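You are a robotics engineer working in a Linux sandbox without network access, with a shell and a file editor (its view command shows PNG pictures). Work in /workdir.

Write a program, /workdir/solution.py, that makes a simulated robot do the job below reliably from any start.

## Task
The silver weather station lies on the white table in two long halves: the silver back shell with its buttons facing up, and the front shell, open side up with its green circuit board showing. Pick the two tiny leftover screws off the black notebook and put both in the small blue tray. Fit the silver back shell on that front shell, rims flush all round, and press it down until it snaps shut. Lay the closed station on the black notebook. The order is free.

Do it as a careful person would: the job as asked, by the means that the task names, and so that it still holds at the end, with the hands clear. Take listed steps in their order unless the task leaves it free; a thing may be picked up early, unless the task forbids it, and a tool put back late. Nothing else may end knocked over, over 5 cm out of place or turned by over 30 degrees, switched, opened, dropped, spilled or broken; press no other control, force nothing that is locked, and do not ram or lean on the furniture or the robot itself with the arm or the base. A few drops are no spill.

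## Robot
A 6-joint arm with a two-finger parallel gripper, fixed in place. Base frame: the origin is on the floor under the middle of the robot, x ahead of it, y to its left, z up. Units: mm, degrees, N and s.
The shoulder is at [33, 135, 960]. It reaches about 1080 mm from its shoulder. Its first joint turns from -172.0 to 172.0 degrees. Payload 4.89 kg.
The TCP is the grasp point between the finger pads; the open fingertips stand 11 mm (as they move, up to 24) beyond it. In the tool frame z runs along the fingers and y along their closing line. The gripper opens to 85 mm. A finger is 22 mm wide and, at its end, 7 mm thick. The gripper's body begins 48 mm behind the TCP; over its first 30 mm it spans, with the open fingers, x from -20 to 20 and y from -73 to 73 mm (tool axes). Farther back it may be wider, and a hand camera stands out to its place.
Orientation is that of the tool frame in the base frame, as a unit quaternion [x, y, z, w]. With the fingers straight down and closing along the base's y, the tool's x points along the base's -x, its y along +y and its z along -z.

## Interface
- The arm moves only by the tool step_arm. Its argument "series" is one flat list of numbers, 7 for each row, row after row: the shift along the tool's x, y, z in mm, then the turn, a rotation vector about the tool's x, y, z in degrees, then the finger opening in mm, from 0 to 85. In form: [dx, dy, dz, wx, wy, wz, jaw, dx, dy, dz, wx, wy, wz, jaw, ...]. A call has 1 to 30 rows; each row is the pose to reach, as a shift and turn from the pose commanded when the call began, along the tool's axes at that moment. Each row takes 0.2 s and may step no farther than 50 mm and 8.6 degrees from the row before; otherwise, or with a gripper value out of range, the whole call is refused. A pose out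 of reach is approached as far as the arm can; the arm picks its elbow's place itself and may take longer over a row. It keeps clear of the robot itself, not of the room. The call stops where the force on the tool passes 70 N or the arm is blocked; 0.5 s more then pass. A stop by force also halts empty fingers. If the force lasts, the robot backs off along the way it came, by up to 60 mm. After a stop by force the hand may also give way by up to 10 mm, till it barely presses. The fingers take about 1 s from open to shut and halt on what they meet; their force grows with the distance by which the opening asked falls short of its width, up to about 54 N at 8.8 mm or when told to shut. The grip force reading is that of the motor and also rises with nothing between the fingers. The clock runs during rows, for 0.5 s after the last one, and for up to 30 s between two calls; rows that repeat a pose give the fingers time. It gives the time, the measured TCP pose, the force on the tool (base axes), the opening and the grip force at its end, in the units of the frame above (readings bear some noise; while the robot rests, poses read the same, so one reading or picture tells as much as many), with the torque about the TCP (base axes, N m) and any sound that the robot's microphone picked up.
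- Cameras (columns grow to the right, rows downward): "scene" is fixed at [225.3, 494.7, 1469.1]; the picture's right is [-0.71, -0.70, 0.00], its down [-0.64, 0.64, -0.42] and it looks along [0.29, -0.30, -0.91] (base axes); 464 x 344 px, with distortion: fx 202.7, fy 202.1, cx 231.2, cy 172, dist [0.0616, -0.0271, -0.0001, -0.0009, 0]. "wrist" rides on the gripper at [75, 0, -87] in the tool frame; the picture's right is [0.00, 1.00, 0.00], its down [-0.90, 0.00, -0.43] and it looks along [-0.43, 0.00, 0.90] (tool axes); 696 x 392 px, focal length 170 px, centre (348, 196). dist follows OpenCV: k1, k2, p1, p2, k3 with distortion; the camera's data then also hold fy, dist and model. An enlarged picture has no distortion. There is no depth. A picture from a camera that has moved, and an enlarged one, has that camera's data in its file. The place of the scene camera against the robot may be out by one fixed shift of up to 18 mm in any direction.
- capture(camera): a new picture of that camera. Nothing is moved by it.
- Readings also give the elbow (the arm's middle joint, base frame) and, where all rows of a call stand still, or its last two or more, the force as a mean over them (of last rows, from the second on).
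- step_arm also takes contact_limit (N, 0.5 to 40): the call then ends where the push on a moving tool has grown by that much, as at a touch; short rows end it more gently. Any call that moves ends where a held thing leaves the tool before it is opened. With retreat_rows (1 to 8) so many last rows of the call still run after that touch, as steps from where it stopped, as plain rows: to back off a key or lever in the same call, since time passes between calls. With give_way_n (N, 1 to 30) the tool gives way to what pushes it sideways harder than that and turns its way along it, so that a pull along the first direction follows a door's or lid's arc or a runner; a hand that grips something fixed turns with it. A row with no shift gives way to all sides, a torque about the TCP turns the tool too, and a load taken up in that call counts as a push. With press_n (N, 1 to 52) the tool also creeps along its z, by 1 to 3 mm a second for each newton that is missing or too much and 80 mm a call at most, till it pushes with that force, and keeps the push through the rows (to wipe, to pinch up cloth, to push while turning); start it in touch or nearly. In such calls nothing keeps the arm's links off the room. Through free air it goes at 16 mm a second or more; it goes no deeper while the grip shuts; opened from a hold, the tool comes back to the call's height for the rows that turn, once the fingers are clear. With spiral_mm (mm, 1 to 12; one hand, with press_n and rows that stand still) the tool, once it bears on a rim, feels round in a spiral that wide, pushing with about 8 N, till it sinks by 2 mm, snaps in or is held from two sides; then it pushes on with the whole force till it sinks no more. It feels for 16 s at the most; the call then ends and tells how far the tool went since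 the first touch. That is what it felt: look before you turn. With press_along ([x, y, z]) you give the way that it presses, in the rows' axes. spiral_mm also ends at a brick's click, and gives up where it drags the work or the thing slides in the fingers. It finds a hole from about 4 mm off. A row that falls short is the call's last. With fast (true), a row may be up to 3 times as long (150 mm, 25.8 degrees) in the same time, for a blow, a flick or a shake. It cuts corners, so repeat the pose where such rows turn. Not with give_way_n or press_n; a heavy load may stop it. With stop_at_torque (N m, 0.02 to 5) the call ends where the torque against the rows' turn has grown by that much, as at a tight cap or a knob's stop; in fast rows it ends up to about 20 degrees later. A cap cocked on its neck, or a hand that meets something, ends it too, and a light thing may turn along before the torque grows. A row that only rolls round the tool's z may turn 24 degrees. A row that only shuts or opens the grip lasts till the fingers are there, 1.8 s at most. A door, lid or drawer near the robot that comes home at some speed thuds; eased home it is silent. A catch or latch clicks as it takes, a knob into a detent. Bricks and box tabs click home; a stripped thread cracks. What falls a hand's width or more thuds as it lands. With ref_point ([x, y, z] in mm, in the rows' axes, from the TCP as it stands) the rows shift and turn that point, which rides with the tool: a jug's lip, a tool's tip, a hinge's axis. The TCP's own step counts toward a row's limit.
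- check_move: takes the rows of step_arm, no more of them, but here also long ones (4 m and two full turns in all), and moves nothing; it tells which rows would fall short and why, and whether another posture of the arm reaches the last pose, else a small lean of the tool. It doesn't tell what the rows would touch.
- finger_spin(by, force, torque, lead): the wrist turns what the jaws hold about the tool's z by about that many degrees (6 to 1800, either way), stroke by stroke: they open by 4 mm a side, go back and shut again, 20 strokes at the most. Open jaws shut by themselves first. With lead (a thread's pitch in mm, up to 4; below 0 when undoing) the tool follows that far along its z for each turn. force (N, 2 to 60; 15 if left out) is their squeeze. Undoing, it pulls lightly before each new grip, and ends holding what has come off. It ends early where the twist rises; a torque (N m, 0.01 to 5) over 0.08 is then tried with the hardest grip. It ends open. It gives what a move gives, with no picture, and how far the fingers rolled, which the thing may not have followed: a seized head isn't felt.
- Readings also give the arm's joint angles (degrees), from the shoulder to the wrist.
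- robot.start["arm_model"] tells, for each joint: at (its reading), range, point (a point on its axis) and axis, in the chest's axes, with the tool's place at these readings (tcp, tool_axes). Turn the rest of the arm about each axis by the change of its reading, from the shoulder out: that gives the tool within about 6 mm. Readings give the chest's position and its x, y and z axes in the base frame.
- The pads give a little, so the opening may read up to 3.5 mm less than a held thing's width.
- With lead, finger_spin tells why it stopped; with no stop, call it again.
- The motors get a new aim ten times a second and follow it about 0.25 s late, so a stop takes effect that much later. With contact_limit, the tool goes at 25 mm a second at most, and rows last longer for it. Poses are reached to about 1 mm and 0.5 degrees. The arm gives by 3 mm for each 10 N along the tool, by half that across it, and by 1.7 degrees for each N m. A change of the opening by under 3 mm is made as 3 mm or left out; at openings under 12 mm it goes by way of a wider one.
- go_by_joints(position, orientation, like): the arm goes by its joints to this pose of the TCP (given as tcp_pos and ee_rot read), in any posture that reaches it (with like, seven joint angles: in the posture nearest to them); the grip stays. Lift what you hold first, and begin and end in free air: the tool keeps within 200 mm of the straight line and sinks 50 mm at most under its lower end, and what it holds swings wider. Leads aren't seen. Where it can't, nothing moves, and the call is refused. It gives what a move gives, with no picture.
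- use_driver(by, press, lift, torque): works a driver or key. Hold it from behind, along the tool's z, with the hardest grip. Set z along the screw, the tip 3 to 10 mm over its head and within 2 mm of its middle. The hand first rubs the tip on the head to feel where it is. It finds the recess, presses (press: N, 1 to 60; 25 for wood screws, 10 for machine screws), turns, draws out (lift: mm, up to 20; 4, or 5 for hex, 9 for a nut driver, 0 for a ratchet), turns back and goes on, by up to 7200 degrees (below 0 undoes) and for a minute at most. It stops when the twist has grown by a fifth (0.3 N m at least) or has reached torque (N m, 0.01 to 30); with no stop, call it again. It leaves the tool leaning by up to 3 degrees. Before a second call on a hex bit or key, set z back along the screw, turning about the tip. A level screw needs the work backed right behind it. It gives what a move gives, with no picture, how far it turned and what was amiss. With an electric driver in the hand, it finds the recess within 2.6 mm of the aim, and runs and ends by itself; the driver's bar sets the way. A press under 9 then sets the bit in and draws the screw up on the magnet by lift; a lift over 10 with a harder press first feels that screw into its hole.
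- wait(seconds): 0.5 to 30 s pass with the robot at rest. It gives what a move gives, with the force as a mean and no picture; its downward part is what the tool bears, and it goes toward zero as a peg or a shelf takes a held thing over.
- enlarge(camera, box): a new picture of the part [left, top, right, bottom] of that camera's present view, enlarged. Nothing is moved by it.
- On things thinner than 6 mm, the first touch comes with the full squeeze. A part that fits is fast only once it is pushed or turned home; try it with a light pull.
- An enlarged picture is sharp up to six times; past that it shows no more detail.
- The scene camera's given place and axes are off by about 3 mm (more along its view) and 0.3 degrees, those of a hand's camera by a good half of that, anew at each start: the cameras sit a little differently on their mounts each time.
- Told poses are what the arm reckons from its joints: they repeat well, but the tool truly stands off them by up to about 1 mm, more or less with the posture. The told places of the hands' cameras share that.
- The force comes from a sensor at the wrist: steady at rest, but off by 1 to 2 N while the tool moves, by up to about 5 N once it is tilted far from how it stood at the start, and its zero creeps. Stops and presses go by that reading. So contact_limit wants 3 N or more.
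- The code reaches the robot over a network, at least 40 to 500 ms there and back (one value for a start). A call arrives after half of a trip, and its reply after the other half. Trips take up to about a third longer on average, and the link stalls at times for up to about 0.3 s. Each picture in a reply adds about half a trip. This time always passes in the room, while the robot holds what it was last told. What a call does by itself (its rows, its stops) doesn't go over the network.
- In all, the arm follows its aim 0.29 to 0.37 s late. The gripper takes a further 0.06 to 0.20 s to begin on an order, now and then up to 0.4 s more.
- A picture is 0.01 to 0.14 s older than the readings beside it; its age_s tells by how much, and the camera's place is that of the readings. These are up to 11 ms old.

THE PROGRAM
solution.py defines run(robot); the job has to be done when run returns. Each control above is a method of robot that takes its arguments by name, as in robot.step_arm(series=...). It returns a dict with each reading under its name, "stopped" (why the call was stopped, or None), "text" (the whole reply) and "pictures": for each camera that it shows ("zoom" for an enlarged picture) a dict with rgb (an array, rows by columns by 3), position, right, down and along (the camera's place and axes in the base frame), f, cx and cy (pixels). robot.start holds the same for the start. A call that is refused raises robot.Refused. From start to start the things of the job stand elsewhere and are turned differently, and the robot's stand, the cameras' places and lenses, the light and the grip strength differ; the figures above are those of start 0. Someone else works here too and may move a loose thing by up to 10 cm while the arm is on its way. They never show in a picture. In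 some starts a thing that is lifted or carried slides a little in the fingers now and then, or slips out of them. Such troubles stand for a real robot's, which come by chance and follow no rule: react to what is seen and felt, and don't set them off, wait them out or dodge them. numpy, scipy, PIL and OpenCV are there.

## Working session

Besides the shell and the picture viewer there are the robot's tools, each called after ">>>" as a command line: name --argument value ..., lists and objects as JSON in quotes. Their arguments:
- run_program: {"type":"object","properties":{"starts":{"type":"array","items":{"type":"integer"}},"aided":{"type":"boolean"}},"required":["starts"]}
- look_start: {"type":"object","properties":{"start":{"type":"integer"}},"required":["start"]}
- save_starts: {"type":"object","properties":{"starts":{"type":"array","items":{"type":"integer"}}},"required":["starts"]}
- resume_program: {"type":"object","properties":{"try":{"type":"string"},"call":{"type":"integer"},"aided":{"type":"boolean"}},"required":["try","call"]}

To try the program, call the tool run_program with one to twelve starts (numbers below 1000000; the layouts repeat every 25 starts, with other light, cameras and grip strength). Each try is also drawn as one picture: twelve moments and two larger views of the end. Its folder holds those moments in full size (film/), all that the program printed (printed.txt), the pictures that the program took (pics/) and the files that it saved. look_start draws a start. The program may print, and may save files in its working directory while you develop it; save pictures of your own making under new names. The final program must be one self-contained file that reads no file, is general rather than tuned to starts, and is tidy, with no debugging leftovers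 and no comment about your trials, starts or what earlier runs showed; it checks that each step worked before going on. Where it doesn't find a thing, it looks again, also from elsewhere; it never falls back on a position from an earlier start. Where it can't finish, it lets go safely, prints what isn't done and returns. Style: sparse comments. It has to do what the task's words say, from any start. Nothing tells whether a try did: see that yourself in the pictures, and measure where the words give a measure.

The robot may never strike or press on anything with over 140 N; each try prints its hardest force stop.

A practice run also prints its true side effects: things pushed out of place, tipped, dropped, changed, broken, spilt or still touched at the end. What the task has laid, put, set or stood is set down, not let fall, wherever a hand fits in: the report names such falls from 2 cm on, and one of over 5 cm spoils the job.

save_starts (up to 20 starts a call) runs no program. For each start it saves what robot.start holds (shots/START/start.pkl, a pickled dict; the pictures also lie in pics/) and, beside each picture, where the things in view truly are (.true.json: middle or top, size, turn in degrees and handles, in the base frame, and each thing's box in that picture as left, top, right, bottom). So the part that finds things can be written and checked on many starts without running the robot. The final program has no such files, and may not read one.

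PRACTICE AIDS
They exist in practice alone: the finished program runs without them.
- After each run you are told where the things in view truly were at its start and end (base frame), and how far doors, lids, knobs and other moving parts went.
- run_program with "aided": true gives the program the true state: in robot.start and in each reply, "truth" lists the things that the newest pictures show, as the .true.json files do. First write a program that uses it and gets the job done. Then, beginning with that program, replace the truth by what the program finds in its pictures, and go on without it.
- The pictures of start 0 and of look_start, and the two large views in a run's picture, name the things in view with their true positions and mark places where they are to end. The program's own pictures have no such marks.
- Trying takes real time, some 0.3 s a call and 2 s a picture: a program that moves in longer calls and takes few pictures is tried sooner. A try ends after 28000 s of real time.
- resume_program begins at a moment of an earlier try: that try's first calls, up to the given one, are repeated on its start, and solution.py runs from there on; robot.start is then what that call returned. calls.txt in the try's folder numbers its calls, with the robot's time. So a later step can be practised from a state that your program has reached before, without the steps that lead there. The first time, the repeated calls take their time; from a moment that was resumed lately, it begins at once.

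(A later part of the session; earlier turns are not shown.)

View /workdir/pics/a.png

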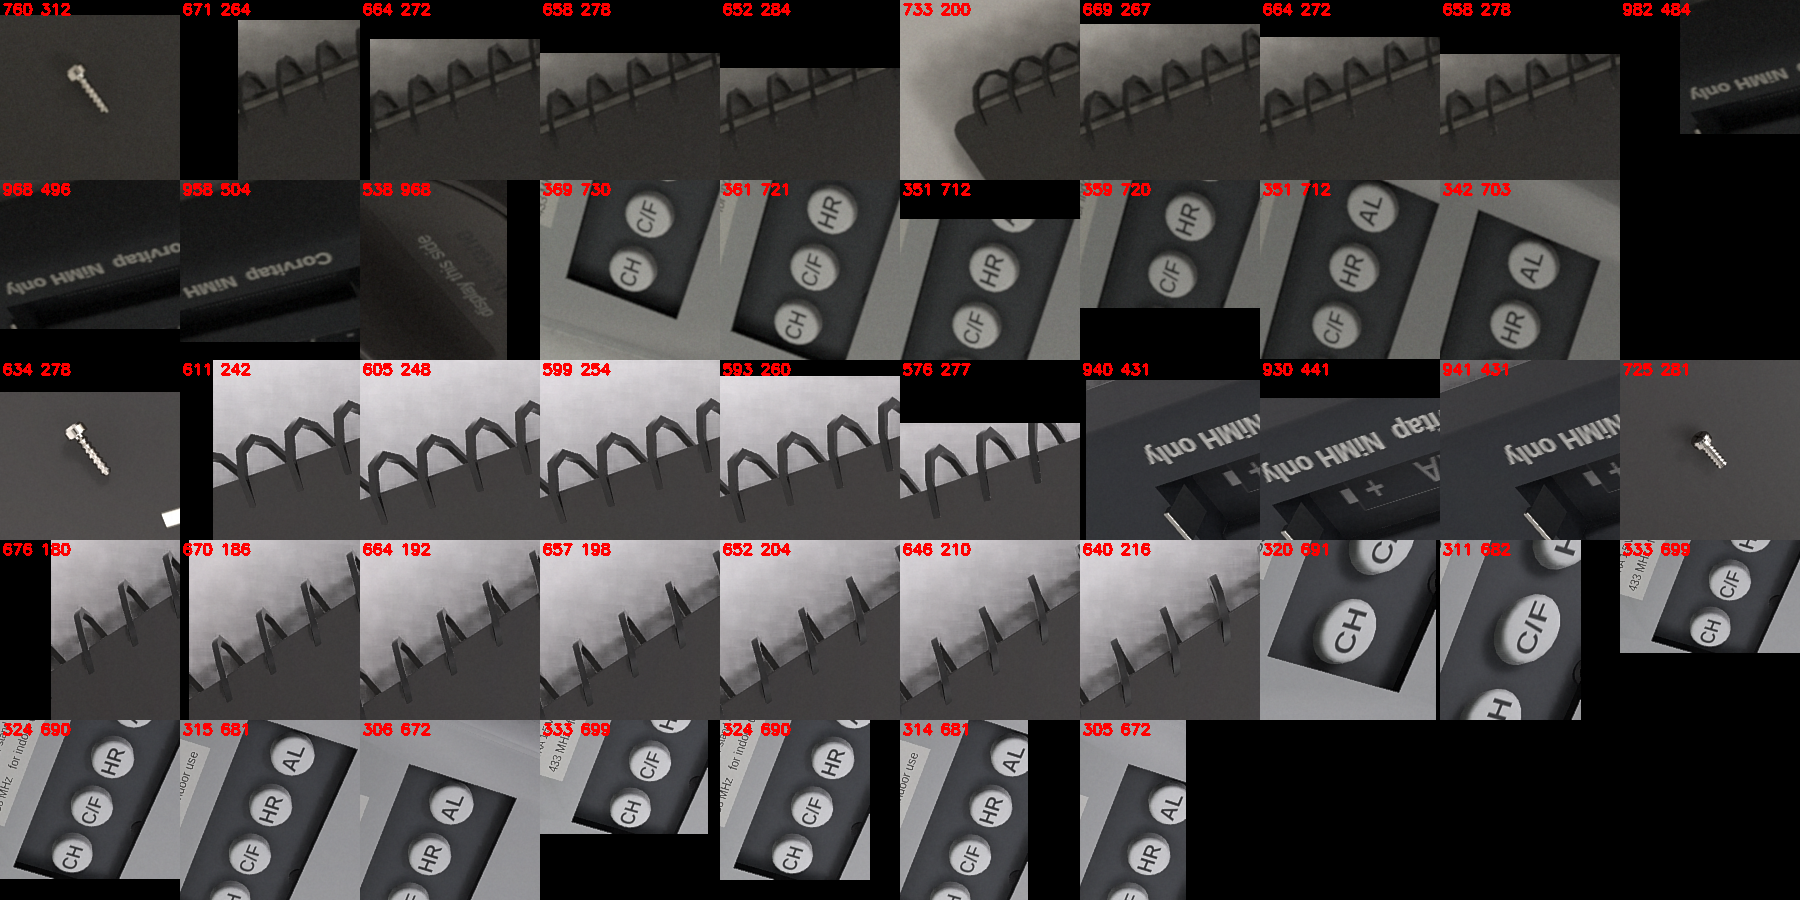

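```bash
cd /workdir && wc -l dev/main.py && sed -n 1,470p dev/main.py
```

```text
873 dev/main.py
"""Close the weather station, put the loose screws in the tray and lay the station on the notebook."""
from collections import namedtuple
from itertools import chain, islice, permutations

import cv2
import numpy as np
from scipy import ndimage
from scipy.optimize import least_squares
from scipy.spatial.transform import Rotation

UP = np.array([0.0, 0.0, 1.0])
TABLE = 760.0
CLEAR = TABLE + 95      # TCP height at which the hand passes over everything on the table
LOW = 26.0              # height over the table at which a screw is carried
TIP = 23.8              # nearly shut fingertips beyond the TCP
OPEN = 85.0

# Both shells have x toward the wide end; z is zero on the front's rim and on the back's top.
RIM = 12.0              # front shell's rim over the table
BACK = 19.5             # top of the loose back shell over the table
SHUT = 18.8             # back's top over the front's rim when snapped
SEATED = 19.85          # the same when it only rests on the catches
GRIP_X = -8.0
COVER = 13.0            # notebook's top over the table
AXIS = 1.5              # middle of a lying screw over the ground
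SIZES = {'notebook': (105, 77.5), 'tray': (45, 35), 'back': (118, 43)}      # half length and width
TWISTS = (0, 20, -20, 40, -40, 60, -60, 80, -80)
POSTS = [(x, s * y) for x, y in ((-108, 21.74), (-22, 26.87), (92, 28)) for s in (1, -1)]
CHIPS = [(-88.85, 13.4), (-66.8, 5.4), (-44.83, 7.4), (-22.8, 9.4), (-0.8, 11.4), (21.2, 13.4)]
MARKS = {
    'front': [('post', (x, y, 0)) for x, y in POSTS] + [('chip', (x, y, -4.1)) for x, y in CHIPS],
    'back': [('hole', (x, y, 0)) for x, y in POSTS]
    + [('slits', (-29.2, 0, 0)), ('grill', (2.66, 0, 0)), ('keyhole', (81.95, 0, 0))],
}


class Trouble(Exception):
    """A step did not work; it may be tried again."""


# ---------------------------------------------------------------- geometry

class Pose(namedtuple('Pose', 'R p')):
    def at(self, x=0.0, y=0.0, z=0.0):
        return self.p + self.R @ (x, y, z)

    def __matmul__(self, other):
        return Pose(self.R @ other.R, self.at(*other.p))

    def inverse(self):
        return Pose(self.R.T, -self.R.T @ self.p)

    def moved(self, shift):
        return Pose(self.R, self.p + shift)

    def at_height(self, z):
        return Pose(self.R, np.r_[self.p[:2], z])

    @property
    def yaw(self):
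        return bearing(self.R[:, 0])

    @property
    def tilt(self):
        return np.degrees(np.arccos(min(1.0, abs(self.R[2, 2]))))


def bearing(v):
    return np.degrees(np.arctan2(v[1], v[0]))


def wrap(angle, period=360):
    return (angle + period / 2) % period - period / 2


def apart(a, b):
    return np.linalg.norm((a - b)[:2])


def turn(vector):
    return Rotation.from_rotvec(np.radians(vector)).as_matrix()


def turn_of(R):
    return np.degrees(Rotation.from_matrix(R).as_rotvec())


def level(yaw):
    return turn(yaw * UP)


def down(yaw, lean=0.0):
    """Tool axes with the camera's side toward yaw and the fingers leaning away from it."""
    return level(yaw) @ turn((180, 0, 0)) @ turn((0, -lean, 0))


def detour(station, a, b):
    """The corners to pass between a and b so as to keep off the station."""
    corners = [station.at(x, y) for x in (-165, 165) for y in (-95, 95)]

    def cost(via):
        legs = list(zip([a, *via], [*via, b]))
        local = abs((np.concatenate([np.linspace(p, q, 40) for p, q in legs]) - station.p) @ station.R)
        depth = np.minimum(145 - local[:, 0], 75 - local[:, 1]).max()
        return sum(apart(p, q) for p, q in legs) + 10 * max(depth, 0)

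    return min((via for n in range(3) for via in permutations(corners, n)), key=cost)


# Columns: the picture's right, its down and the line of sight, in the tool's frame.
LENS = Pose(np.array([[0, -0.9022, -0.4313], [1, 0, 0], [0, -0.4313, 0.9022]]), np.array([75.0, 0, -87]))
GRIP = Pose(down(180), np.array([GRIP_X, 0, 0]))


# ---------------------------------------------------------------- vision

def project(pic, X):
    d = np.asarray(X, float) - pic['position']
    depth = np.maximum(d @ pic['along'], 1e-3)
    return np.stack([pic['cx'] + pic['f'] * (d @ pic['right']) / depth,
                     pic['cy'] + pic['f'] * (d @ pic['down']) / depth], -1)


def slide_to(pic, X, z):
    """The point at height z on the line of sight through X."""
    ray = X - pic['position']
    return pic['position'] + ray * (z - pic['position'][2]) / ray[2]


def grid(a, b, res):
    return np.meshgrid(*(np.arange(-round(h / res), round(h / res) + 1) * res for h in (a, b)))


def flatten(pic, image, plane, a, b, res):
    """The image as it lies on a plane, and where that plane is in view past the hand."""
    x, y = grid(a, b, res)
    uv = project(pic, plane.p + x[..., None] * plane.R[:, 0] + y[..., None] * plane.R[:, 1]) - 0.5
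    u, v = np.clip(uv, -1, 9999).astype(np.float32).transpose(2, 0, 1)
    across, along = (u - pic['cx']) / pic['f'], (v - pic['cy']) / pic['f']
    seen = (u > 0) & (u < image.shape[1] - 1) & (v > 0) & (v < image.shape[0] - 1)
    seen &= (along < 0.12) | ((abs(across) < 0.33) & (along < 0.64))
    return cv2.remap(image, u, v, cv2.INTER_LINEAR, borderMode=cv2.BORDER_REPLICATE), seen


def blur(image, sigma):
    return cv2.GaussianBlur(image.astype(np.float32), (0, 0), sigma)


def brightness(rgb):
    return np.log(rgb.astype(np.float32).mean(2) + 20)


def blueness(rgb):
    c = np.log(rgb.astype(np.float32) + 20)
    blue = c[..., 2] - c[..., 0]
    return np.clip(blue - np.median(blue), 0, 0.8)


def box(x, y, x0, x1, half):
    return (x > x0) & (x < x1) & (abs(y) < half)


def outline(x, y):
    return (x > -116) & (x < 117 - y * y / 140) & (abs(y) < 35.6 + 0.0575 * x)


def draw_front(x, y):
    return np.select([box(x, y, 92, 109, 12), box(x, y, -97, 69, 18), outline(x, y)], [-0.3, -0.8, -1.6], 0.0)


def draw_back(x, y):
    holes = [np.hypot(x - a, y - b) < 2.6 for a, b in POSTS] + [np.hypot(x - 82, y) < 4, box(x, y, 82, 92, 1.6)]
    buttons = [np.hypot(x - 45.5, abs(y) - b) < 4.3 for b in (5.7, 17.2)]
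    vents = box(x, y, -36, -22, 11) | box(x, y, -12, 17, 9)
    parts = [np.any(holes, 0), np.any(buttons, 0), box(x, y, 34, 56, 24), vents, box(x, y, 62, 74, 15)]
    return np.select(parts, [-0.9, -0.2, -0.9, -0.42, -0.1], -0.27)


Look = namedtuple('Look', 'draw feature size heights period least')
LOOKS = {
    'front': Look(draw_front, brightness, (128, 52), (RIM,), 360, 0.70),
    'back': Look(draw_back, brightness, (112, 27), (BACK, RIM + SHUT, COVER + RIM + SHUT), 360, 0.70),
    'notebook': Look(lambda x, y: -1.1 * box(x, y, -105, 105, 77.5), brightness, (120, 92), (COVER,), 180, 0.75),
    'tray': Look(lambda x, y: 0.8 * box(x, y, -45, 45, 35), blueness, (62, 52), (10,), 180, 0.70),
}


def match(pic, image, look, centre, yaws, reach, res):
    """The best place of a thing's drawing for each yaw, as (score, pose), best first."""
    x, y = grid(*look.size, res)
    steps = (np.arange(4) - 1.5) * res / 4
    drawing = blur(np.mean([look.draw(x + i, y + j) for i in steps for j in steps], 0), 0.8)
    drawing -= drawing.mean()

    def mean(values, weights=np.ones_like(drawing)):
        return cv2.matchTemplate(values.astype(np.float32), weights, cv2.TM_CCORR) / drawing.size

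    hits = []
    for yaw in yaws:
        plane = Pose(level(yaw), centre)
        flat, seen = flatten(pic, image, plane, look.size[0] + reach, look.size[1] + reach, res)
        if not seen.any():
            continue
        flat = blur(np.where(seen, flat - np.median(flat[seen]), 0), 0.7)
        contrast = np.maximum((mean(flat * flat) - mean(flat) ** 2) / drawing.var(), 0.3)
        score = mean(flat, drawing) / drawing.var() / np.sqrt(contrast)
        score *= np.minimum(1, 2.5 / contrast) * np.clip(mean(seen) * 5 - 3.8, 0, 1)
        j, i = np.unravel_index(score.argmax(), score.shape)
        place = plane.at((i - (score.shape[1] - 1) / 2) * res, (j - (score.shape[0] - 1) / 2) * res)
        hits.append((score[j, i], Pose(plane.R, place)))
    return sorted(hits, key=lambda hit: -hit[0])


def spot(pic, kind, around, reach, leeway=0.0):
    """A thing's pose to a few millimetres, or None."""
    look = LOOKS[kind]
    image = look.feature(pic['rgb'])
    hits = [(look.least - leeway, None)]
    for height in look.heights:
        centre, guesses = np.r_[around[:2], TABLE + height], []
        for _, pose in match(pic, blur(image, 1.0), look, centre, np.arange(0, look.period, 6), reach, 3.0):
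            if len(guesses) < 4 and all(apart(pose.p, g.p) > 30 or abs(wrap(pose.yaw - g.yaw)) > 20 for g in guesses):
                guesses.append(pose)
                hits += match(pic, image, look, pose.p, pose.yaw + np.arange(-6, 7), 10, 1.0)[:1]
    log('   spot', kind, [round(float(h[0]), 2) for h in hits[1:]], max(hits, key=lambda hit: hit[0])[1])  # dbg
    return max(hits, key=lambda hit: hit[0])[1]


MARK_RES = 0.125


def draw_mark(kind):
    a, b = {'slits': (8, 13), 'grill': (16, 12), 'keyhole': (5, 5), 'chip': (2.25, 1.75)}.get(kind, (3.5, 3.5))
    x, y = grid(a, b, MARK_RES)
    r = np.hypot(x, y)

    def bars(width, *spec):
        return np.any([(abs(abs(x) - c) < width) & (abs(y) < half) for c, half in spec], 0)

    light = {'post': (r < 2.85) & (r > 0.75), 'hole': r > 2.55, 'chip': box(x, y, -1.2, 1.2, 0.75),
             'slits': ~bars(0.7, (2, 10.8), (6, 10.8)), 'grill': ~bars(0.8, (13.75, 6.9), (8.25, 8.5), (2.75, 10)),
             'keyhole': (r > 3.8) & ~box(x, y, 0, 9, 1.6)}[kind]
    return blur(light, 1.2), a, b


def find_mark(pic, plane, kind, reach):
    """The pixel of a small mark that lies within reach of the plane's origin, or None."""
    drawing, a, b = draw_mark(kind)
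    flat, seen = flatten(pic, pic['rgb'], plane, a + reach, b + reach, MARK_RES)
    if not seen.any():
        return None
    score = cv2.matchTemplate(flat.astype(np.float32).mean(2), drawing, cv2.TM_CCOEFF_NORMED)
    score[cv2.matchTemplate((~seen).astype(np.float32), np.ones_like(drawing), cv2.TM_CCORR) > 0.5] = 0
    j, i = np.unravel_index(score.argmax(), score.shape)
    if score[j, i] < 0.78 or not (0 < i < score.shape[1] - 1 and 0 < j < score.shape[0] - 1):
        return None

    def peak(before, top, after):
        return (after - before) / max(2 * (2 * top - before - after), 1e-9)

    x, y = i + peak(*score[j, i - 1:i + 2]), j + peak(*score[j - 1:j + 2, i])
    return project(pic, plane.at(x * MARK_RES - reach, y * MARK_RES - reach))


def fit_shell(pics, kind, pose):
    """A shell's full pose from its marks, given a rough one; None if too few marks agree."""
    for reach in (18, 4, 1.5):
        found = [(pic, mark, find_mark(pic, Pose(pose.R, pose.at(*mark)), name, reach))
                 for pic in pics for name, mark in MARKS[kind] if name != 'chip' or reach < 5]
        found = [f for f in found if f[2] is not None]
        if len(found) < 2:
            return None

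        def changed(w, pose=pose):
            return Pose(pose.R @ turn(w[:3] / 2), pose.p + w[3:])

        def misses(w):
            trial = changed(w)
            return np.concatenate([project(pic, trial.at(*mark)) - pixel for pic, mark, pixel in found] + [w * stiff])

        stiff = np.array([1, 1, 0.1, 0.05, 0.05, 0.5]) * (0.5 if reach > 5 else 0.01)
        result = least_squares(misses, np.zeros(6), loss='soft_l1', f_scale=0.5)
        pose = changed(result.x)
    errors = np.linalg.norm(result.fun[:-6].reshape(-1, 2), axis=1)
    good = np.array(list({mark for (_, mark, _), error in zip(found, errors) if error < 1.2}))
    log('   fit', kind, len(good), len(found), '%.2f' % errors.max(), pose)  # dbg
    return pose if len(good) >= 4 and np.ptp(good[:, 0]) > 60 and np.ptp(good[:, 1]) > 40 else None


def disc(size):
    return cv2.getStructuringElement(cv2.MORPH_ELLIPSE, (size, size))


def darkness(flat, seen):
    """Where something much darker than the table lies."""
    return flat < np.percentile(flat[seen], 75) - 0.9


def dark_spots(pic, centre):
    """Points of the cord and of other dark things round a screw on the table."""
    flat, seen = flatten(pic, blur(brightness(pic['rgb']), 3), Pose(np.eye(3), centre), 30, 30, 0.5)
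    x, y = grid(30, 30, 0.5)
    return centre + np.dstack([x, y, 0 * x])[darkness(flat, seen) & seen]


def footprint(pic, z):
    """The middle, on the plane at height z, of what a picture shows, and its half sizes there."""
    height, width = pic['rgb'].shape[:2]
    rays = [pic['f'] * pic['along'] + (u - pic['cx']) * pic['right'] + (v - pic['cy']) * pic['down']
            for u in (0, width) for v in (0, height)]
    R = level(bearing(pic['right']))
    corners = np.array([slide_to(pic, pic['position'] + ray, z) for ray in rays]) @ R
    return Pose(R, R @ (corners.min(0) + corners.max(0)) / 2), *np.minimum(np.ptp(corners, axis=0)[:2] / 2, 120)


def find_screws(pic, z):
    """Poses (x toward the head) of the screws at height z in a sharp enlargement: patches of fine detail."""
    res = 0.16
    plane, a, b = footprint(pic, z)
    flat, seen = flatten(pic, brightness(pic['rgb']), plane, a, b, res)
    if not seen.any():
        return []
    x, y = grid(a, b, res)
    flat = blur(flat, 0.6)
    detail = cv2.morphologyEx(flat, cv2.MORPH_CLOSE, disc(9)) - cv2.morphologyEx(flat, cv2.MORPH_OPEN, disc(9))
    grain = cv2.medianBlur(np.uint8(np.minimum(detail * 1000, 255)), 81) / 1000
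    rough = np.uint8(blur(detail, 2) > 1.5 * grain + 0.03)
    if z < TABLE + 3:
        rough[cv2.dilate(np.uint8(darkness(blur(flat, 3), seen)), disc(11)) > 0] = 0
    rough = cv2.morphologyEx(cv2.morphologyEx(rough, cv2.MORPH_CLOSE, disc(5)), cv2.MORPH_OPEN, disc(11))
    labels, _ = ndimage.label(rough)
    screws = []
    for label, part in enumerate(ndimage.find_objects(labels), 1):
        patch = labels[part] == label
        if not 16 < patch.sum() * res ** 2 < 60 or not seen[part].all():
            continue
        points = np.c_[x[part][patch], y[part][patch]]
        axes = np.linalg.svd(points - points.mean(0), full_matrices=False)[2]
        spread = points @ axes.T
        length, width = np.ptp(spread, axis=0)
        middle = (spread.min(0) + spread.max(0)) / 2 @ axes
        head = axes[0] * np.sign(spread[:, 0] @ spread[:, 1] ** 2)
        if 5 < length < 14 and 3.3 < width < 7.5:
            log('   blob %.1f x %.1f area %.0f' % (length, width, len(points) * res ** 2), plane.at(*middle).round(1))  # dbg
            screws.append(Pose(plane.R @ level(bearing(head)), plane.at(*middle)))
    return screws


def tray_contents(pic, tray):
    """Where screws lie in the tray: grey islands in its blue; one of double size counts twice."""
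    res, floor = 0.25, tray.at_height(TABLE + 5)
    flat, _ = flatten(pic, blueness(pic['rgb']), floor, 60, 50, res)
    x, y = grid(60, 50, res)
    blue = blur(flat, 1.0) > 0.45 * np.median(flat[box(x, y, -30, 30, 20)])
    islands = ndimage.binary_fill_holes(blue) & ~blue
    labels, count = ndimage.label(cv2.dilate(islands.astype(np.uint8), disc(5)))
    parts = [islands & (labels == label) for label in range(1, count + 1)]
    log('   islands', [(round(part.sum() * res ** 2), round(x[part].mean()), round(y[part].mean())) for part in parts])  # dbg
    return [floor.at(x[part].mean(), y[part].mean())
            for part in parts for least in (6.5, 25) if least < part.sum() * res ** 2 < 60]


def notebook_under(pic, book):
    """Whether the dark cover shows on both sides of the station, and ends where it should."""
    image = brightness(pic['rgb'])

    def patches(x):
        return [np.median(flatten(pic, image, Pose(book.R, book.at(x, y)), 4, 3, 1)[0]) for y in (-62, 62)]

    log('   under', np.round(patches(-85) + patches(-45) + patches(-125), 2))  # dbg
    return max(patches(-85) + patches(-45)) < max(patches(-125)) - 0.3


# ---------------------------------------------------------------- arm

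class Arm:
    def __init__(self, robot):
        self.robot, self.reading = robot, robot.start
        self.aim, self.jaw = self.pose, OPEN
        self.snapped = False

    @property
    def pose(self):
        return Pose(Rotation.from_quat(self.reading['ee_rot']).as_matrix(), np.array(self.reading['tcp_pos'], float))

    @property
    def opening(self):
        return self.reading['opening']

    @property
    def holding(self):
        return self.opening > 1 and self.reading['finger_force'] > 6

    def row(self, pose):
        change = self.aim.inverse() @ pose
        return [float(v) for v in (*change.p, *turn_of(change.R), self.jaw)]

    def way(self, goal, step):
        """Poses on the straight line to the goal; the wrist rolls the way that avoids its end stop."""
        def split(pose):
            free = bearing(pose.p) + 170
            return np.r_[pose.p, free + wrap(pose.yaw - free), turn_of(down(pose.yaw).T @ pose.R)]

        a, b = split(self.aim), split(goal)
        n = max(1, np.linalg.norm((b - a)[:3]) / step, (abs(b[3] - a[3]) + np.linalg.norm((b - a)[4:])) / 8)
        return [Pose(down(c[3]) @ turn(c[4:]), c[:3]) for c in np.linspace(a, b, int(np.ceil(n)) + 1)[1:]]

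    def follow(self, poses, **options):
        """Run through the poses; returns why the arm stopped early, if it did."""
        for k in range(0, len(poses), 20):
            part = poses[k:k + 20]
            self.reading = self.robot.step_arm(series=[v for pose in part for v in self.row(pose)], **options)
            self.aim = part[-1]
            self.snapped |= 'snap' in str(self.reading.get('heard'))
            log('     >', self.reading['time_s'], self.reading['tcp_pos'], self.reading['contact_force'], self.opening, self.reading['finger_force'], options, (self.reading['stopped'] or '')[:150], self.reading.get('heard', ''), 'SHORT' if 'short by' in self.reading['text'] else '')  # dbg
            if self.reading['stopped'] or 'short by' in self.reading['text']:
                self.aim = self.pose
                return self.reading['stopped'] or 'out of reach'
        return None

    def move(self, goal, step=40, hold=1, **options):
        stop = self.follow(self.way(goal, step) + [goal] * hold, **options)
        if stop:
            raise Trouble(stop)

    def rise(self, z, step=25):
        if self.aim.p[2] < z - 1:
            self.move(self.aim.at_height(z), step, hold=0)

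    def travel(self, goal, jaw=OPEN):
        """Go with an empty hand, over the things on the table."""
        if apart(goal.p, self.aim.p) > 25 or np.linalg.norm(turn_of(self.aim.R.T @ goal.R)) > 15:
            self.rise(CLEAR)
            self.jaw = jaw
            if goal.p[2] < CLEAR:
                self.move(goal.at_height(CLEAR), hold=0)
        self.jaw = jaw
        if goal.p[2] < CLEAR - 25:
            self.move(goal, step=5, hold=3, contact_limit=8)
        else:
            self.move(goal, hold=3)

    def grip(self, jaw, hold=3):
        self.jaw = jaw
        self.follow([self.aim] * hold)

    def touch(self, depth, force=4, step=1.0):
        """Go down until something is met; tells whether it was."""
        return bool(self.follow(self.way(self.aim.moved(-depth * UP), step), contact_limit=force))

    def press(self, forces):
        """Push down ever harder until a snap is heard, then back off."""
        start = self.pose
        for force in forces:
            self.follow([self.aim] * 8, press_n=force)
            if self.snapped:
                break
        self.follow(self.way(self.aim.moved(60 * UP), 8) + [self.aim.moved(60 * UP)] * 2)
        self.aim = self.pose
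        self.rise(start.p[2] + 25)

    def reaches(self, pose, spare=25):
        outward = level(bearing(pose.p))[:, 0]
        reply = self.robot.check_move(series=self.row(pose.moved(spare * outward)))
        return 'every row is in reach' in reply

    def view(self, target, distance, lean=0, swing=0):
        """Bring the camera to look at a point, leaning the hand outward where it is far."""
        for lean in range(lean, 50, 10):
            R = down(bearing(target) + 180 + swing, lean)
```

```bash
cd /workdir && sed -n 470,960p dev/main.py
```

```text
            R = down(bearing(target) + 180 + swing, lean)
            pose = Pose(R, target - distance * (R @ turn((0, -10, 0)) @ UP) - R @ LENS.p)
            if self.reaches(pose):
                return self.travel(pose)
        raise Trouble('a place to look from is out of reach')

    def capture(self):
        return self.robot.capture(camera='wrist')['pictures']['wrist']

    def zoom(self, target, half):
        wide = self.robot.start['pictures']['wrist']
        height, width = wide['rgb'].shape[:2]
        x, y, z = (self.pose @ LENS).inverse().at(*target)
        size = np.array([half, half * height / width])
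        middle = np.array([wide['cx'], wide['cy']]) + wide['f'] * np.array([x, y]) / z
        middle = np.clip(middle, size, (width, height) - size)
        corners = [int(v) for v in (*(middle - size), *(middle + size))]
        return self.robot.enlarge(camera='wrist', box=corners)['pictures']['zoom']


# ---------------------------------------------------------------- job

class Job:
    def __init__(self, robot):
        self.arm = Arm(robot)
        self.seen = {}
        self.front = None
        self.home = None
        self.held = None
        self.placed = 0
        self.handled = None
        self.skew = 0.0

    def lookouts(self, kind):
        if kind in self.seen:
            yield self.seen[kind].p
        scene = self.arm.robot.start['pictures']['scene']
        watched = slide_to(scene, scene['position'] + scene['along'], TABLE)
        for swing, radius in ((0, 730), (0, 900), (22, 730), (-22, 730), (15, 900), (-15, 900), (0, 580),
                              (45, 700), (-45, 700)):
            centre = np.mean([pose.p for pose in self.seen.values()], 0) if self.seen else watched
            yield level(bearing(centre) + swing) @ (radius, 0, TABLE)

    def find(self, kind):
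        """A thing's rough pose, from a picture taken straight toward it."""
        log('find', kind)  # dbg
        for target in self.lookouts(kind):
            for _ in range(3):
                self.arm.view(target, 275, lean=20)
                pic = self.arm.capture()
                for other in LOOKS:
                    if other != kind and other not in self.seen:
                        pose = spot(pic, other, target, 380)
                        if pose is not None:
                            self.seen[other] = pose
                pose = spot(pic, kind, target, 380)
                if pose is None:
                    break
                self.seen[kind] = pose
                if apart(pose.p, target) < 120:
                    return pose
                target = pose.p
        raise Trouble(f'the {kind} was not found')

    def measure(self, kind, guess, places=(-95, -20, 80), half=100):
        return fit_shell([self.arm.zoom(guess.at(x), half) for x in places], kind, guess)

    def locate(self, kind):
        """A shell's exact pose, measured with the open hand right above its middle."""
        pose = self.seen.get(kind) or self.find(kind)
        for _ in range(5):
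            above = (Pose(level(pose.yaw), pose.p) @ GRIP).moved(60 * UP)
            self.arm.travel(above)
            exact = self.measure(kind, pose)
            if exact and np.linalg.norm(exact.p - pose.p) < 12:
                self.seen[kind] = exact
                return exact
            pose = exact or self.find(kind)
        raise Trouble(f'the {kind} shell could not be measured')

    def grasp(self, top, depth):
        """Take the back shell, or the whole station, by its long sides."""
        arm = self.arm
        if top.tilt > 20:
            raise Trouble('the shell lies too steeply to be gripped')
        goal = (top @ GRIP).moved(-depth * UP)
        arm.move(goal.at_height(top.p[2] + 22), step=20, hold=0)
        arm.move(goal, step=5, contact_limit=6)
        arm.grip(55, hold=5)
        self.held = arm.pose.inverse() @ top
        if not 66 < arm.opening < 78:
            raise Trouble('the grip missed the shell')

    def in_hand(self):
        """The pose of the held shell; keeps track of how it sits in the fingers."""
        arm = self.arm
        pose = arm.opening > 60 and self.measure('back', arm.pose @ self.held, (-95, -15), 120)
        if not pose:
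            raise Trouble('the shell has slipped')
        self.held = arm.pose.inverse() @ pose
        self.seen['back'] = pose
        self.skew = self.held.p[1]      # the shell is truly centred, so this is the camera's error
        log('   held', self.held)  # dbg
        return pose

    def carry(self, pose, step=25, hold=1):
        self.arm.move(pose @ self.held.inverse(), step, hold)

    def let_go(self):
        """Set down whatever is held and take the hand clear."""
        arm = self.arm
        if arm.holding:
            arm.touch(arm.aim.p[2] - TABLE, step=2)
            arm.grip(min(OPEN, arm.opening + 14))
        if self.held:
            self.seen['back'], self.held = arm.pose @ self.held, None
        arm.follow(arm.way(arm.aim.at_height(max(CLEAR, arm.aim.p[2])), 15))

    # ------------------------------------------------------------ closing the station

    def misfit(self, back):
        """How far the back's ends stand beside, and how high over, their places on the front."""
        ends = np.array([self.front.inverse().at(*back.at(x)) - (x, 0, 0) for x in (-110, 110)])
        log('   misfit', ends.round(2).tolist())  # dbg
        return np.linalg.norm(ends[:, :2], axis=1).max(), ends[:, 2].max()

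    def seat(self):
        """Lower the held back shell onto the front one until the rims engage."""
        arm = self.arm
        high = TABLE + BACK + 30
        for _ in range(5):
            arm.move(arm.aim.moved((high - (arm.pose @ self.held).p[2]) * UP), step=8)
            self.in_hand()
            side = self.front.R[:, 1] * np.sign(self.front.R[:, 1] @ self.front.p)
            self.carry(self.front.moved(85 * side).at_height(high), hold=3)
            front = self.measure('front', self.front, (-95, -10))
            if not front:
                self.front = None
                self.carry(self.home.at_height(high))
                raise Trouble('the front shell is not where it was')
            self.seen['front'] = self.front = Pose(level(front.yaw), np.r_[front.p[:2], self.front.p[2]])
            self.carry(self.front.at_height(high), hold=0)
            self.carry(self.front.moved((SEATED + 9) * UP), step=6, hold=2)
            for gap in (6, 3.5):
                back = self.in_hand()
                self.misfit(back)  # dbg
                arm.move(self.front.moved((SEATED + gap) * UP) @ back.inverse() @ arm.aim, step=2, hold=2)
            arm.touch(8, force=5, step=0.7)
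            beside, over = self.misfit(self.in_hand())
            if arm.snapped or (beside < 1.4 and over < SEATED + 1.5):
                return
        raise Trouble('the rims did not engage')

    def fit_back(self):
        if self.front is None:
            front = self.locate('front')
            self.front = Pose(level(front.yaw), front.p)
        back = self.locate('back')
        if self.home is None:
            self.home = Pose(level(back.yaw), back.p)
        self.grasp(back, 0)
        self.seat()
        self.arm.grip(OPEN)
        self.held = None

    def close_station(self):
        arm = self.arm
        if not arm.snapped:
            self.fit_back()
        back = self.locate('back')
        beside, before = self.misfit(back)
        if not arm.snapped and (beside > 2.5 or before > SEATED + 1.5):
            raise Trouble('the back shell does not sit flush')
        arm.grip(0)
        arm.move(Pose(down(back.yaw + 180), back.p + (TIP + 6) * UP), step=15)
        if not arm.touch(10):
            raise Trouble('the fingers did not meet the shell')
        arm.press((30, 38, 45, 52))
        _, over = self.misfit(self.locate('back'))
        if over > (SHUT + 1.3 if arm.snapped else min(SHUT + 0.4, before - 0.8)):
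            raise Trouble('the station did not snap shut')

    # ------------------------------------------------------------ screws

    def close_views(self, kind):
        """Yields the pose of the notebook or the tray, each time with the camera over it from another side."""
        thing = self.find(kind)
        square = wrap(thing.yaw + 90 - bearing(thing.p), 180) if kind == 'notebook' else 0
        for swing in (square, square - 30):
            self.arm.view(thing.p, 200, swing=swing)
            thing = self.seen[kind] = spot(self.arm.capture(), kind, thing.p, 130) or thing
            yield thing

    def screws_in_tray(self):
        for tray in self.close_views('tray'):
            places = tray_contents(self.arm.zoom(tray.p, 90), tray)
            if len(places) >= min(self.placed, 2):
                break
        return places

    def over(self, kind, points, margin):
        thing = self.seen[kind]
        return (abs((points - thing.p) @ thing.R)[..., :2] < np.add(SIZES[kind], margin)).all(-1)

    def screws_in(self, pic, z):
        """The screws that a picture shows on the notebook or on the bare table."""
        for screw in find_screws(pic, z):
            place = slide_to(pic, screw.p, TABLE + COVER + AXIS)
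            if not self.over('notebook', place, -2):
                place = slide_to(pic, screw.p, TABLE + AXIS)
            others = [kind for kind in SIZES if kind in self.seen and (kind != 'notebook' or place[2] < TABLE + COVER)]
            if not any(self.over(kind, np.array([place, slide_to(pic, place, self.seen[kind].p[2])]), 0).any()
                       for kind in others):
                yield Pose(screw.R, place)

    def survey(self, centre):
        """What may be screws round a point that is in view, from six sharp enlargements."""
        tiles = [centre + level(self.arm.aim.yaw) @ (x, y, 0) for x in (-52, 0, 52) for y in (-50, 50)]
        found = []
        for tile in tiles:
            found += [screw for screw in self.screws_in(self.arm.zoom(tile, 58), centre[2])
                      if all(apart(screw.p, other.p) > 4 for other in found)]
        return found

    def on_notebook(self, views):
        for book in islice(self.close_views('notebook'), views):
            yield from (screw for screw in self.survey(book.at(z=AXIS)) if screw.p[2] > book.p[2])

    def strays(self):
        """Yields what may be screws on the table, nearest to where one was last handled first."""
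        centre = np.r_[(self.seen['notebook'].p if self.handled is None else self.handled)[:2], TABLE + AXIS]
        places = [centre + level(bearing(centre)) @ (150 * i, 190 * j, 0) for i in range(-2, 3) for j in range(-2, 3)]
        for place in sorted(places, key=lambda p: apart(p, centre)):
            if 560 < np.hypot(*place[:2]) < 1050:
                log('stray search', place.round())  # dbg
                self.arm.view(place, 200)
                yield from sorted(self.survey(place), key=lambda screw: apart(screw.p, centre))

    def plan_pinch(self, screw, clutter, bias):
        """The best reachable pose with the fingertips on the ground on both sides of a screw, or None."""
        on_table = screw.p[2] < TABLE + COVER
        free = bearing(screw.p) + 180
        rim = np.array([(x, y, 0) for x in np.linspace(-13, 13, 7) for y in np.linspace(-16, 16, 9)])
        choices = [(abs(shift) / 3 + abs(twist) / 6, twist, shift, 0) for twist in TWISTS for shift in (0, 4, -4, 7, -7)]
        choices += [(lean + abs(twist) / 6, twist, 0, lean) for twist in TWISTS for lean in (3, 6, 9, 13, 18, 24)]
        for _, twist, shift, lean in sorted(choices):
            yaw = free + wrap(screw.yaw + twist - free, 180)
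            R = down(yaw, lean)
            if lean:    # only the pads' low corner comes down far enough, so it goes to the head
                tips = screw.at(3.4, 0, -AXIS) + level(yaw) @ (bias, 0, 0) - R @ (11, -self.skew, 0)
            else:
                tips = screw.at(0, 0, -AXIS) + R @ (shift, self.skew, 0)
            covered = (abs((clutter - tips) @ level(yaw))[:, :2] < (12, 15)).all(1).any()
            walled = any(self.over(kind, tips + rim @ level(yaw).T, 0).any() for kind in SIZES if kind in self.seen)
            pinch = Pose(R, tips - R @ (0, 0, TIP))
            if not (on_table and (covered or walled)) and self.arm.reaches(pinch, spare=6):
                log('   pinch', twist, shift, lean)  # dbg
                return pinch
        return None

    def hover(self, screw, bias=0.0):
        """Look at a screw from just above; returns its pose and that for the pinch, or None."""
        pinch = self.plan_pinch(screw, np.empty((0, 3)), bias)
        for _ in range(4):
            if not pinch:
                return None
            self.arm.travel(pinch.moved(33 * UP), jaw=50)
            pic = self.arm.zoom(screw.p, 58)
            near = [other for other in self.screws_in(pic, screw.p[2]) if apart(other.p, screw.p) < 40]
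            if not near:
                return None
            screw = min(near, key=lambda other: apart(other.p, screw.p))
            log('   screw', screw)  # dbg
            last, pinch = pinch, self.plan_pinch(screw, dark_spots(pic, screw.p), bias)
            if pinch and apart(pinch.p, last.p) < 5 and abs(wrap(pinch.yaw - last.yaw)) < 12:
                break
        return pinch and (screw, pinch)

    def pick_screw(self, screw):
        """Tells whether it is held. The fingers first close loosely, which squares the screw up between them."""
        arm = self.arm
        for bias in (1.5, 0, 3, -1, 2, 0.7):
            sighting = self.hover(screw, bias)
            if not sighting:
                return False
            screw, pinch = sighting
            self.handled = screw.p
            arm.grip(14, hold=2)
            if arm.follow(arm.way(pinch.moved(3 * UP), 5) + [pinch.moved(3 * UP)] * 2, contact_limit=8):
                return False
            if not arm.touch(8, force=3) or abs(arm.pose.p[2] - pinch.p[2]) > 2.5:
                return False
            arm.grip(5.5)
            arm.grip(0, hold=4)
            arm.follow(arm.way(arm.aim.moved(7 * UP), 3))
            if arm.holding:
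                return True
            log('MISS')  # dbg
        return False

    def fingertips_at(self, place):
        """A pose with the fingertips on the table's plane there, leaning as little as the reach allows."""
        for lean in range(0, 50, 10):
            R = down(bearing(place) + 180, lean)
            pose = Pose(R, np.r_[place[:2], TABLE] - R @ (0, 0, TIP) + 11 * np.sin(np.radians(lean)) * UP)
            if self.arm.reaches(pose.moved(LOW * UP)) and self.arm.reaches(pose):
                break
        return pose

    def deliver_screw(self, taken):
        """Carry the held screw low, round the station, and set it on a free part of the tray's floor."""
        arm, tray = self.arm, self.seen['tray']
        used = [place - tray.p for place in taken]
        offset = max((tray.R[:, 0] * x for x in (-12, 12)), key=lambda o: min((apart(o, u) for u in used), default=0))
        for _ in range(3):
            floor = self.fingertips_at(tray.p + offset)
            arm.rise(TABLE + LOW + TIP, step=8)
            for corner in detour(self.seen['back'], arm.aim.p, floor.p) if 'back' in self.seen else ():
                arm.move(Pose(arm.aim.R, corner).at_height(arm.aim.p[2]), step=18, hold=0)
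            arm.move(floor.moved(LOW * UP), step=18, hold=2)
            last, tray = tray, spot(arm.capture(), 'tray', tray.p, 130, leeway=0.15)
            if not tray:
                break
            if apart(tray.p, last.p) < 20:
                arm.touch(LOW + 3, force=3, step=1.5)
                if not arm.holding:
                    raise Trouble('the screw slipped')
                if arm.pose.p[2] < floor.p[2] + 13:
                    arm.move(arm.aim.moved(1.5 * UP), hold=0)
                    arm.grip(14)
                    arm.rise(CLEAR, step=12)
                    return
            self.seen['tray'] = tray
        raise Trouble('the tray is not where it was')

    def clear_screws(self):
        for _ in range(5):
            taken = self.screws_in_tray()
            places = self.on_notebook(1) if len(taken) >= 2 else chain(self.on_notebook(2), self.strays())
            if not any(map(self.pick_screw, places)):
                if len(taken) >= 2 or (taken and self.placed >= 2):
                    return
                break
            try:
                self.deliver_screw(taken)
            finally:
                self.handled = self.arm.pose.p
            self.placed += 1
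        raise Trouble('a screw is not in the tray')

    # ------------------------------------------------------------ laying the station

    def lay_station(self):
        arm = self.arm
        if 'notebook' not in self.seen or apart(self.seen['back'].p, self.seen['notebook'].p) > 230:
            if any(map(self.hover, self.on_notebook(1))):
                raise Trouble('a screw still lies on the notebook')
        book, top = self.seen['notebook'], self.locate('back')
        goal = Pose(level(top.yaw + wrap(book.yaw - top.yaw, 180)), book.p)
        height = TABLE + COVER + RIM + SHUT
        self.grasp(top, 11)
        arm.move(arm.aim.moved(max(height + 14 - top.p[2], 14) * UP), step=6)
        self.in_hand()
        self.carry(goal.at_height(height + 14), hold=2)
        if not notebook_under(arm.capture(), goal):
            self.carry(self.seen['front'].at_height(height + 14))
            self.in_hand()
            raise Trouble('the notebook is not where it was')
        self.in_hand()
        for _ in range(4):
            self.carry(goal.at_height(height + 6), step=5)
            arm.touch(16, force=5)
            if self.in_hand().tilt < 1.5:
                break
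        arm.grip(OPEN)
        self.held = None
        top = self.locate('back')
        if apart(top.p, book.p) > 25 or top.tilt > 2 or abs(top.p[2] - height) > 6:
            raise Trouble('the station does not lie flat on the notebook')


def attempt(job, step, tries):
    for _ in range(tries):
        try:
            log('STEP', step.__name__)  # dbg
            step()
            return True
        except (Trouble, job.arm.robot.Refused) as why:
            print(f'{step.__name__}: {why}')
            job.let_go()
    return False


def run(robot):
    job = Job(robot)
    closed = attempt(job, job.close_station, 5)
    cleared = attempt(job, job.clear_screws, 4)
    laid = closed and attempt(job, job.lay_station, 4)
    cleared = cleared or attempt(job, job.clear_screws, 2)      # the station may have hidden a screw
    job.let_go()
    for done, what in ((closed, 'closing the station'), (cleared, 'putting both screws in the tray'),
                       (laid, 'laying the station on the notebook')):
        if not done:
            print('Not done:', what)
```

```bash
cd /workdir && cat dev/build.sh dev/dbg.py dev/y5.py dev/sum.sh dev/h.py; ls runs | tail -12; ls runs/028*/
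```

```text
#!/bin/bash
cd /workdir
if [ "$1" = final ]; then grep -v '# dbg$' dev/main.py > solution.py; else cat dev/main.py dev/dbg.py "$@" > solution.py; fi
python3 -m py_compile solution.py && wc -l solution.py


_LOG = []
def log(*a):
    def f(x):
        if isinstance(x, Pose):
            return '%s ypr%s' % (x.p.round(2), Rotation.from_matrix(x.R).as_euler('ZYX', degrees=True).round(2))
        return str(x)
    with open('log.txt', 'a') as fh:
        fh.write(' '.join(f(x) for x in a) + '\n')

def run(robot):
    job = Job(robot); arm = job.arm
    back = job.locate('back'); job.seen['back'] = job.find('front').moved(19 * UP)
    tray = job.find('tray'); book = job.find('notebook')
    job.handled = (tray.p + book.p) / 2
    tiles = []
    find = globals()['find_screws']
    def spy(pic, z):
        r = find(pic, z)
        kept = [s.p for s in kept_of(pic, z, r)]
        for s in r:
            u, v = project(pic, s.p).astype(int)
            im = cv2.copyMakeBorder(pic['rgb'][..., ::-1], 90, 90, 90, 90, 0)[v:v + 180, u:u + 180].copy()
            ok = any(np.linalg.norm(slide_to(pic, k, z) - s.p) < 1 for k in kept)
            cv2.putText(im, '%.0f %.0f' % tuple(s.p[:2]), (2, 14), 0, 0.5, (0, 0, 255) if ok else (0, 160, 0), 2)
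            if ok: tiles.append(im)
        return r
    def kept_of(pic, z, r):
        globals()['find_screws'] = lambda *a: r
        k = list(job.screws_in(pic, z)); globals()['find_screws'] = spy
        return k
    globals()['find_screws'] = spy
    for s in job.strays(): log('CAND', s)
    while len(tiles) % 10 or not tiles: tiles.append(np.zeros((180, 180, 3), np.uint8))
    cv2.imwrite('cands.png', np.vstack([np.hstack(tiles[i:i + 10]) for i in range(0, len(tiles), 10)]))
#!/bin/bash
cd /workdir
for d in runs/$1*; do echo "== $d $(grep -c STEP $d/log.txt) steps, seatings $(grep -c "contact_limit': 5" $d/log.txt), $(grep -h snap $d/log.txt | grep -o "press_n': [0-9]*"), islands $(grep islands $d/log.txt | tail -1 | cut -c11-)"; grep -hE 'MISS|left the tool|70 N|blocked|SHORT|thud|stray' $d/log.txt | cut -c1-130; cat $d/printed.txt | cut -c1-160 | tail -8; done


def truth(r, tag, keys=('shell', 'screw')):
    for t in r.get('truth') or []:
        if any(k in t.get('name', '') for k in keys):
            log(tag, t['name'], t.get('centre'), t.get('yaw'), t.get('tilt'), t.get('foot_top_z'))


def resume(robot):
    r = robot.wait(seconds=0.5)
    w = robot.capture(camera='wrist'); s = robot.capture(camera='scene')
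    r['pictures'] = {'wrist': w['pictures']['wrist'], 'scene': s['pictures']['scene']}
    class R:
        start = r
        def __getattr__(self, k): return getattr(robot, k)
    return Job(R())
024_start15
024_start17
024_start3
024_start8
025_start0
025_start12
025_start17
026_start17
027_start0
027_start12
028_start3
028_start8
runs/028_start3/:
calls.txt
cands.png
film
film.png
log.txt
pics
printed.txt
solution.py

runs/028_start8/:
calls.txt
cands.png
film
film.png
log.txt
pics
printed.txt
solution.py
```

View /workdir/runs/028_start3/cands.png

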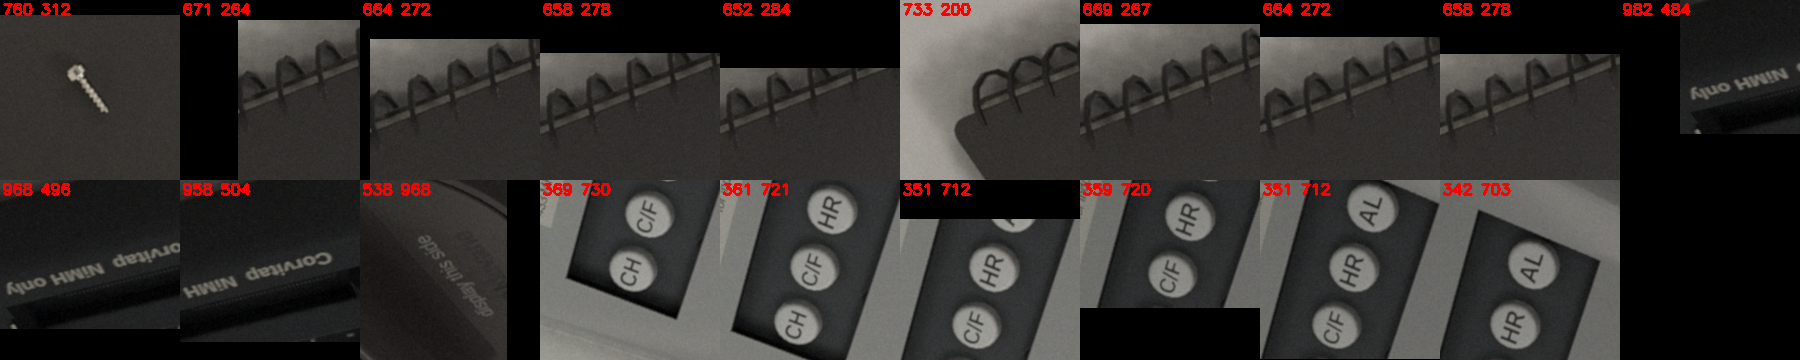

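```bash
cd /workdir && grep -E "CAND|stray|spot notebook" runs/028_start3/log.txt | cut -c1-170 | head -70; ls runs/028_start3/pics | wc -l
```

```text
   spot notebook [0.93, 0.64, 0.59, 0.53] [707.15 323.41 773.  ] ypr[135.   0.   0.]
   spot notebook [0.93, 0.65, 0.6, 0.54] [713.4  319.54 773.  ] ypr[135.   0.   0.]
stray search [641. 512. 762.]
stray search [524. 418. 762.]
stray search [758. 606. 762.]
stray search [760. 364. 762.]
CAND [758.15 314.21 774.5 ] ypr[-120.09    0.      0.  ]
stray search [523. 660. 762.]
stray search [642. 270. 762.]
CAND [649.5  282.28 774.5 ] ypr[-44.96   0.     0.  ]
CAND [655.09 276.59 774.5 ] ypr[-41.83   0.     0.  ]
CAND [660.39 270.57 774.5 ] ypr[-29.01   0.     0.  ]
CAND [667.31 263.76 774.5 ] ypr[-46.39   0.     0.  ]
CAND [724.66 203.92 774.5 ] ypr[10.08  0.    0.  ]
stray search [640. 754. 762.]
stray search [405. 567. 762.]
stray search [877. 457. 762.]
CAND [958.37 504.14 761.5 ] ypr[-44.23   0.     0.  ]
CAND [968.49 495.78 761.5 ] ypr[-38.92   0.     0.  ]
CAND [981.56 483.68 761.5 ] ypr[-43.04   0.     0.  ]
stray search [878. 215. 762.]
stray search [404. 809. 762.]
stray search [761. 121. 762.]
stray search [521. 903. 762.]
CAND [538.37 967.84 761.5 ] ypr[87.39  0.    0.  ]
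stray search [287. 715. 762.]
CAND [369.16 729.8  761.5 ] ypr[-136.52    0.      0.  ]
CAND [360.58 720.75 761.5 ] ypr[-129.86    0.      0.  ]
CAND [351.32 711.65 761.5 ] ypr[-132.64    0.      0.  ]
CAND [342.45 703.19 761.5 ] ypr[47.56  0.    0.  ]
stray search [995. 309. 762.]
stray search [644.  28. 762.]
stray search [170. 622. 762.]
224
```

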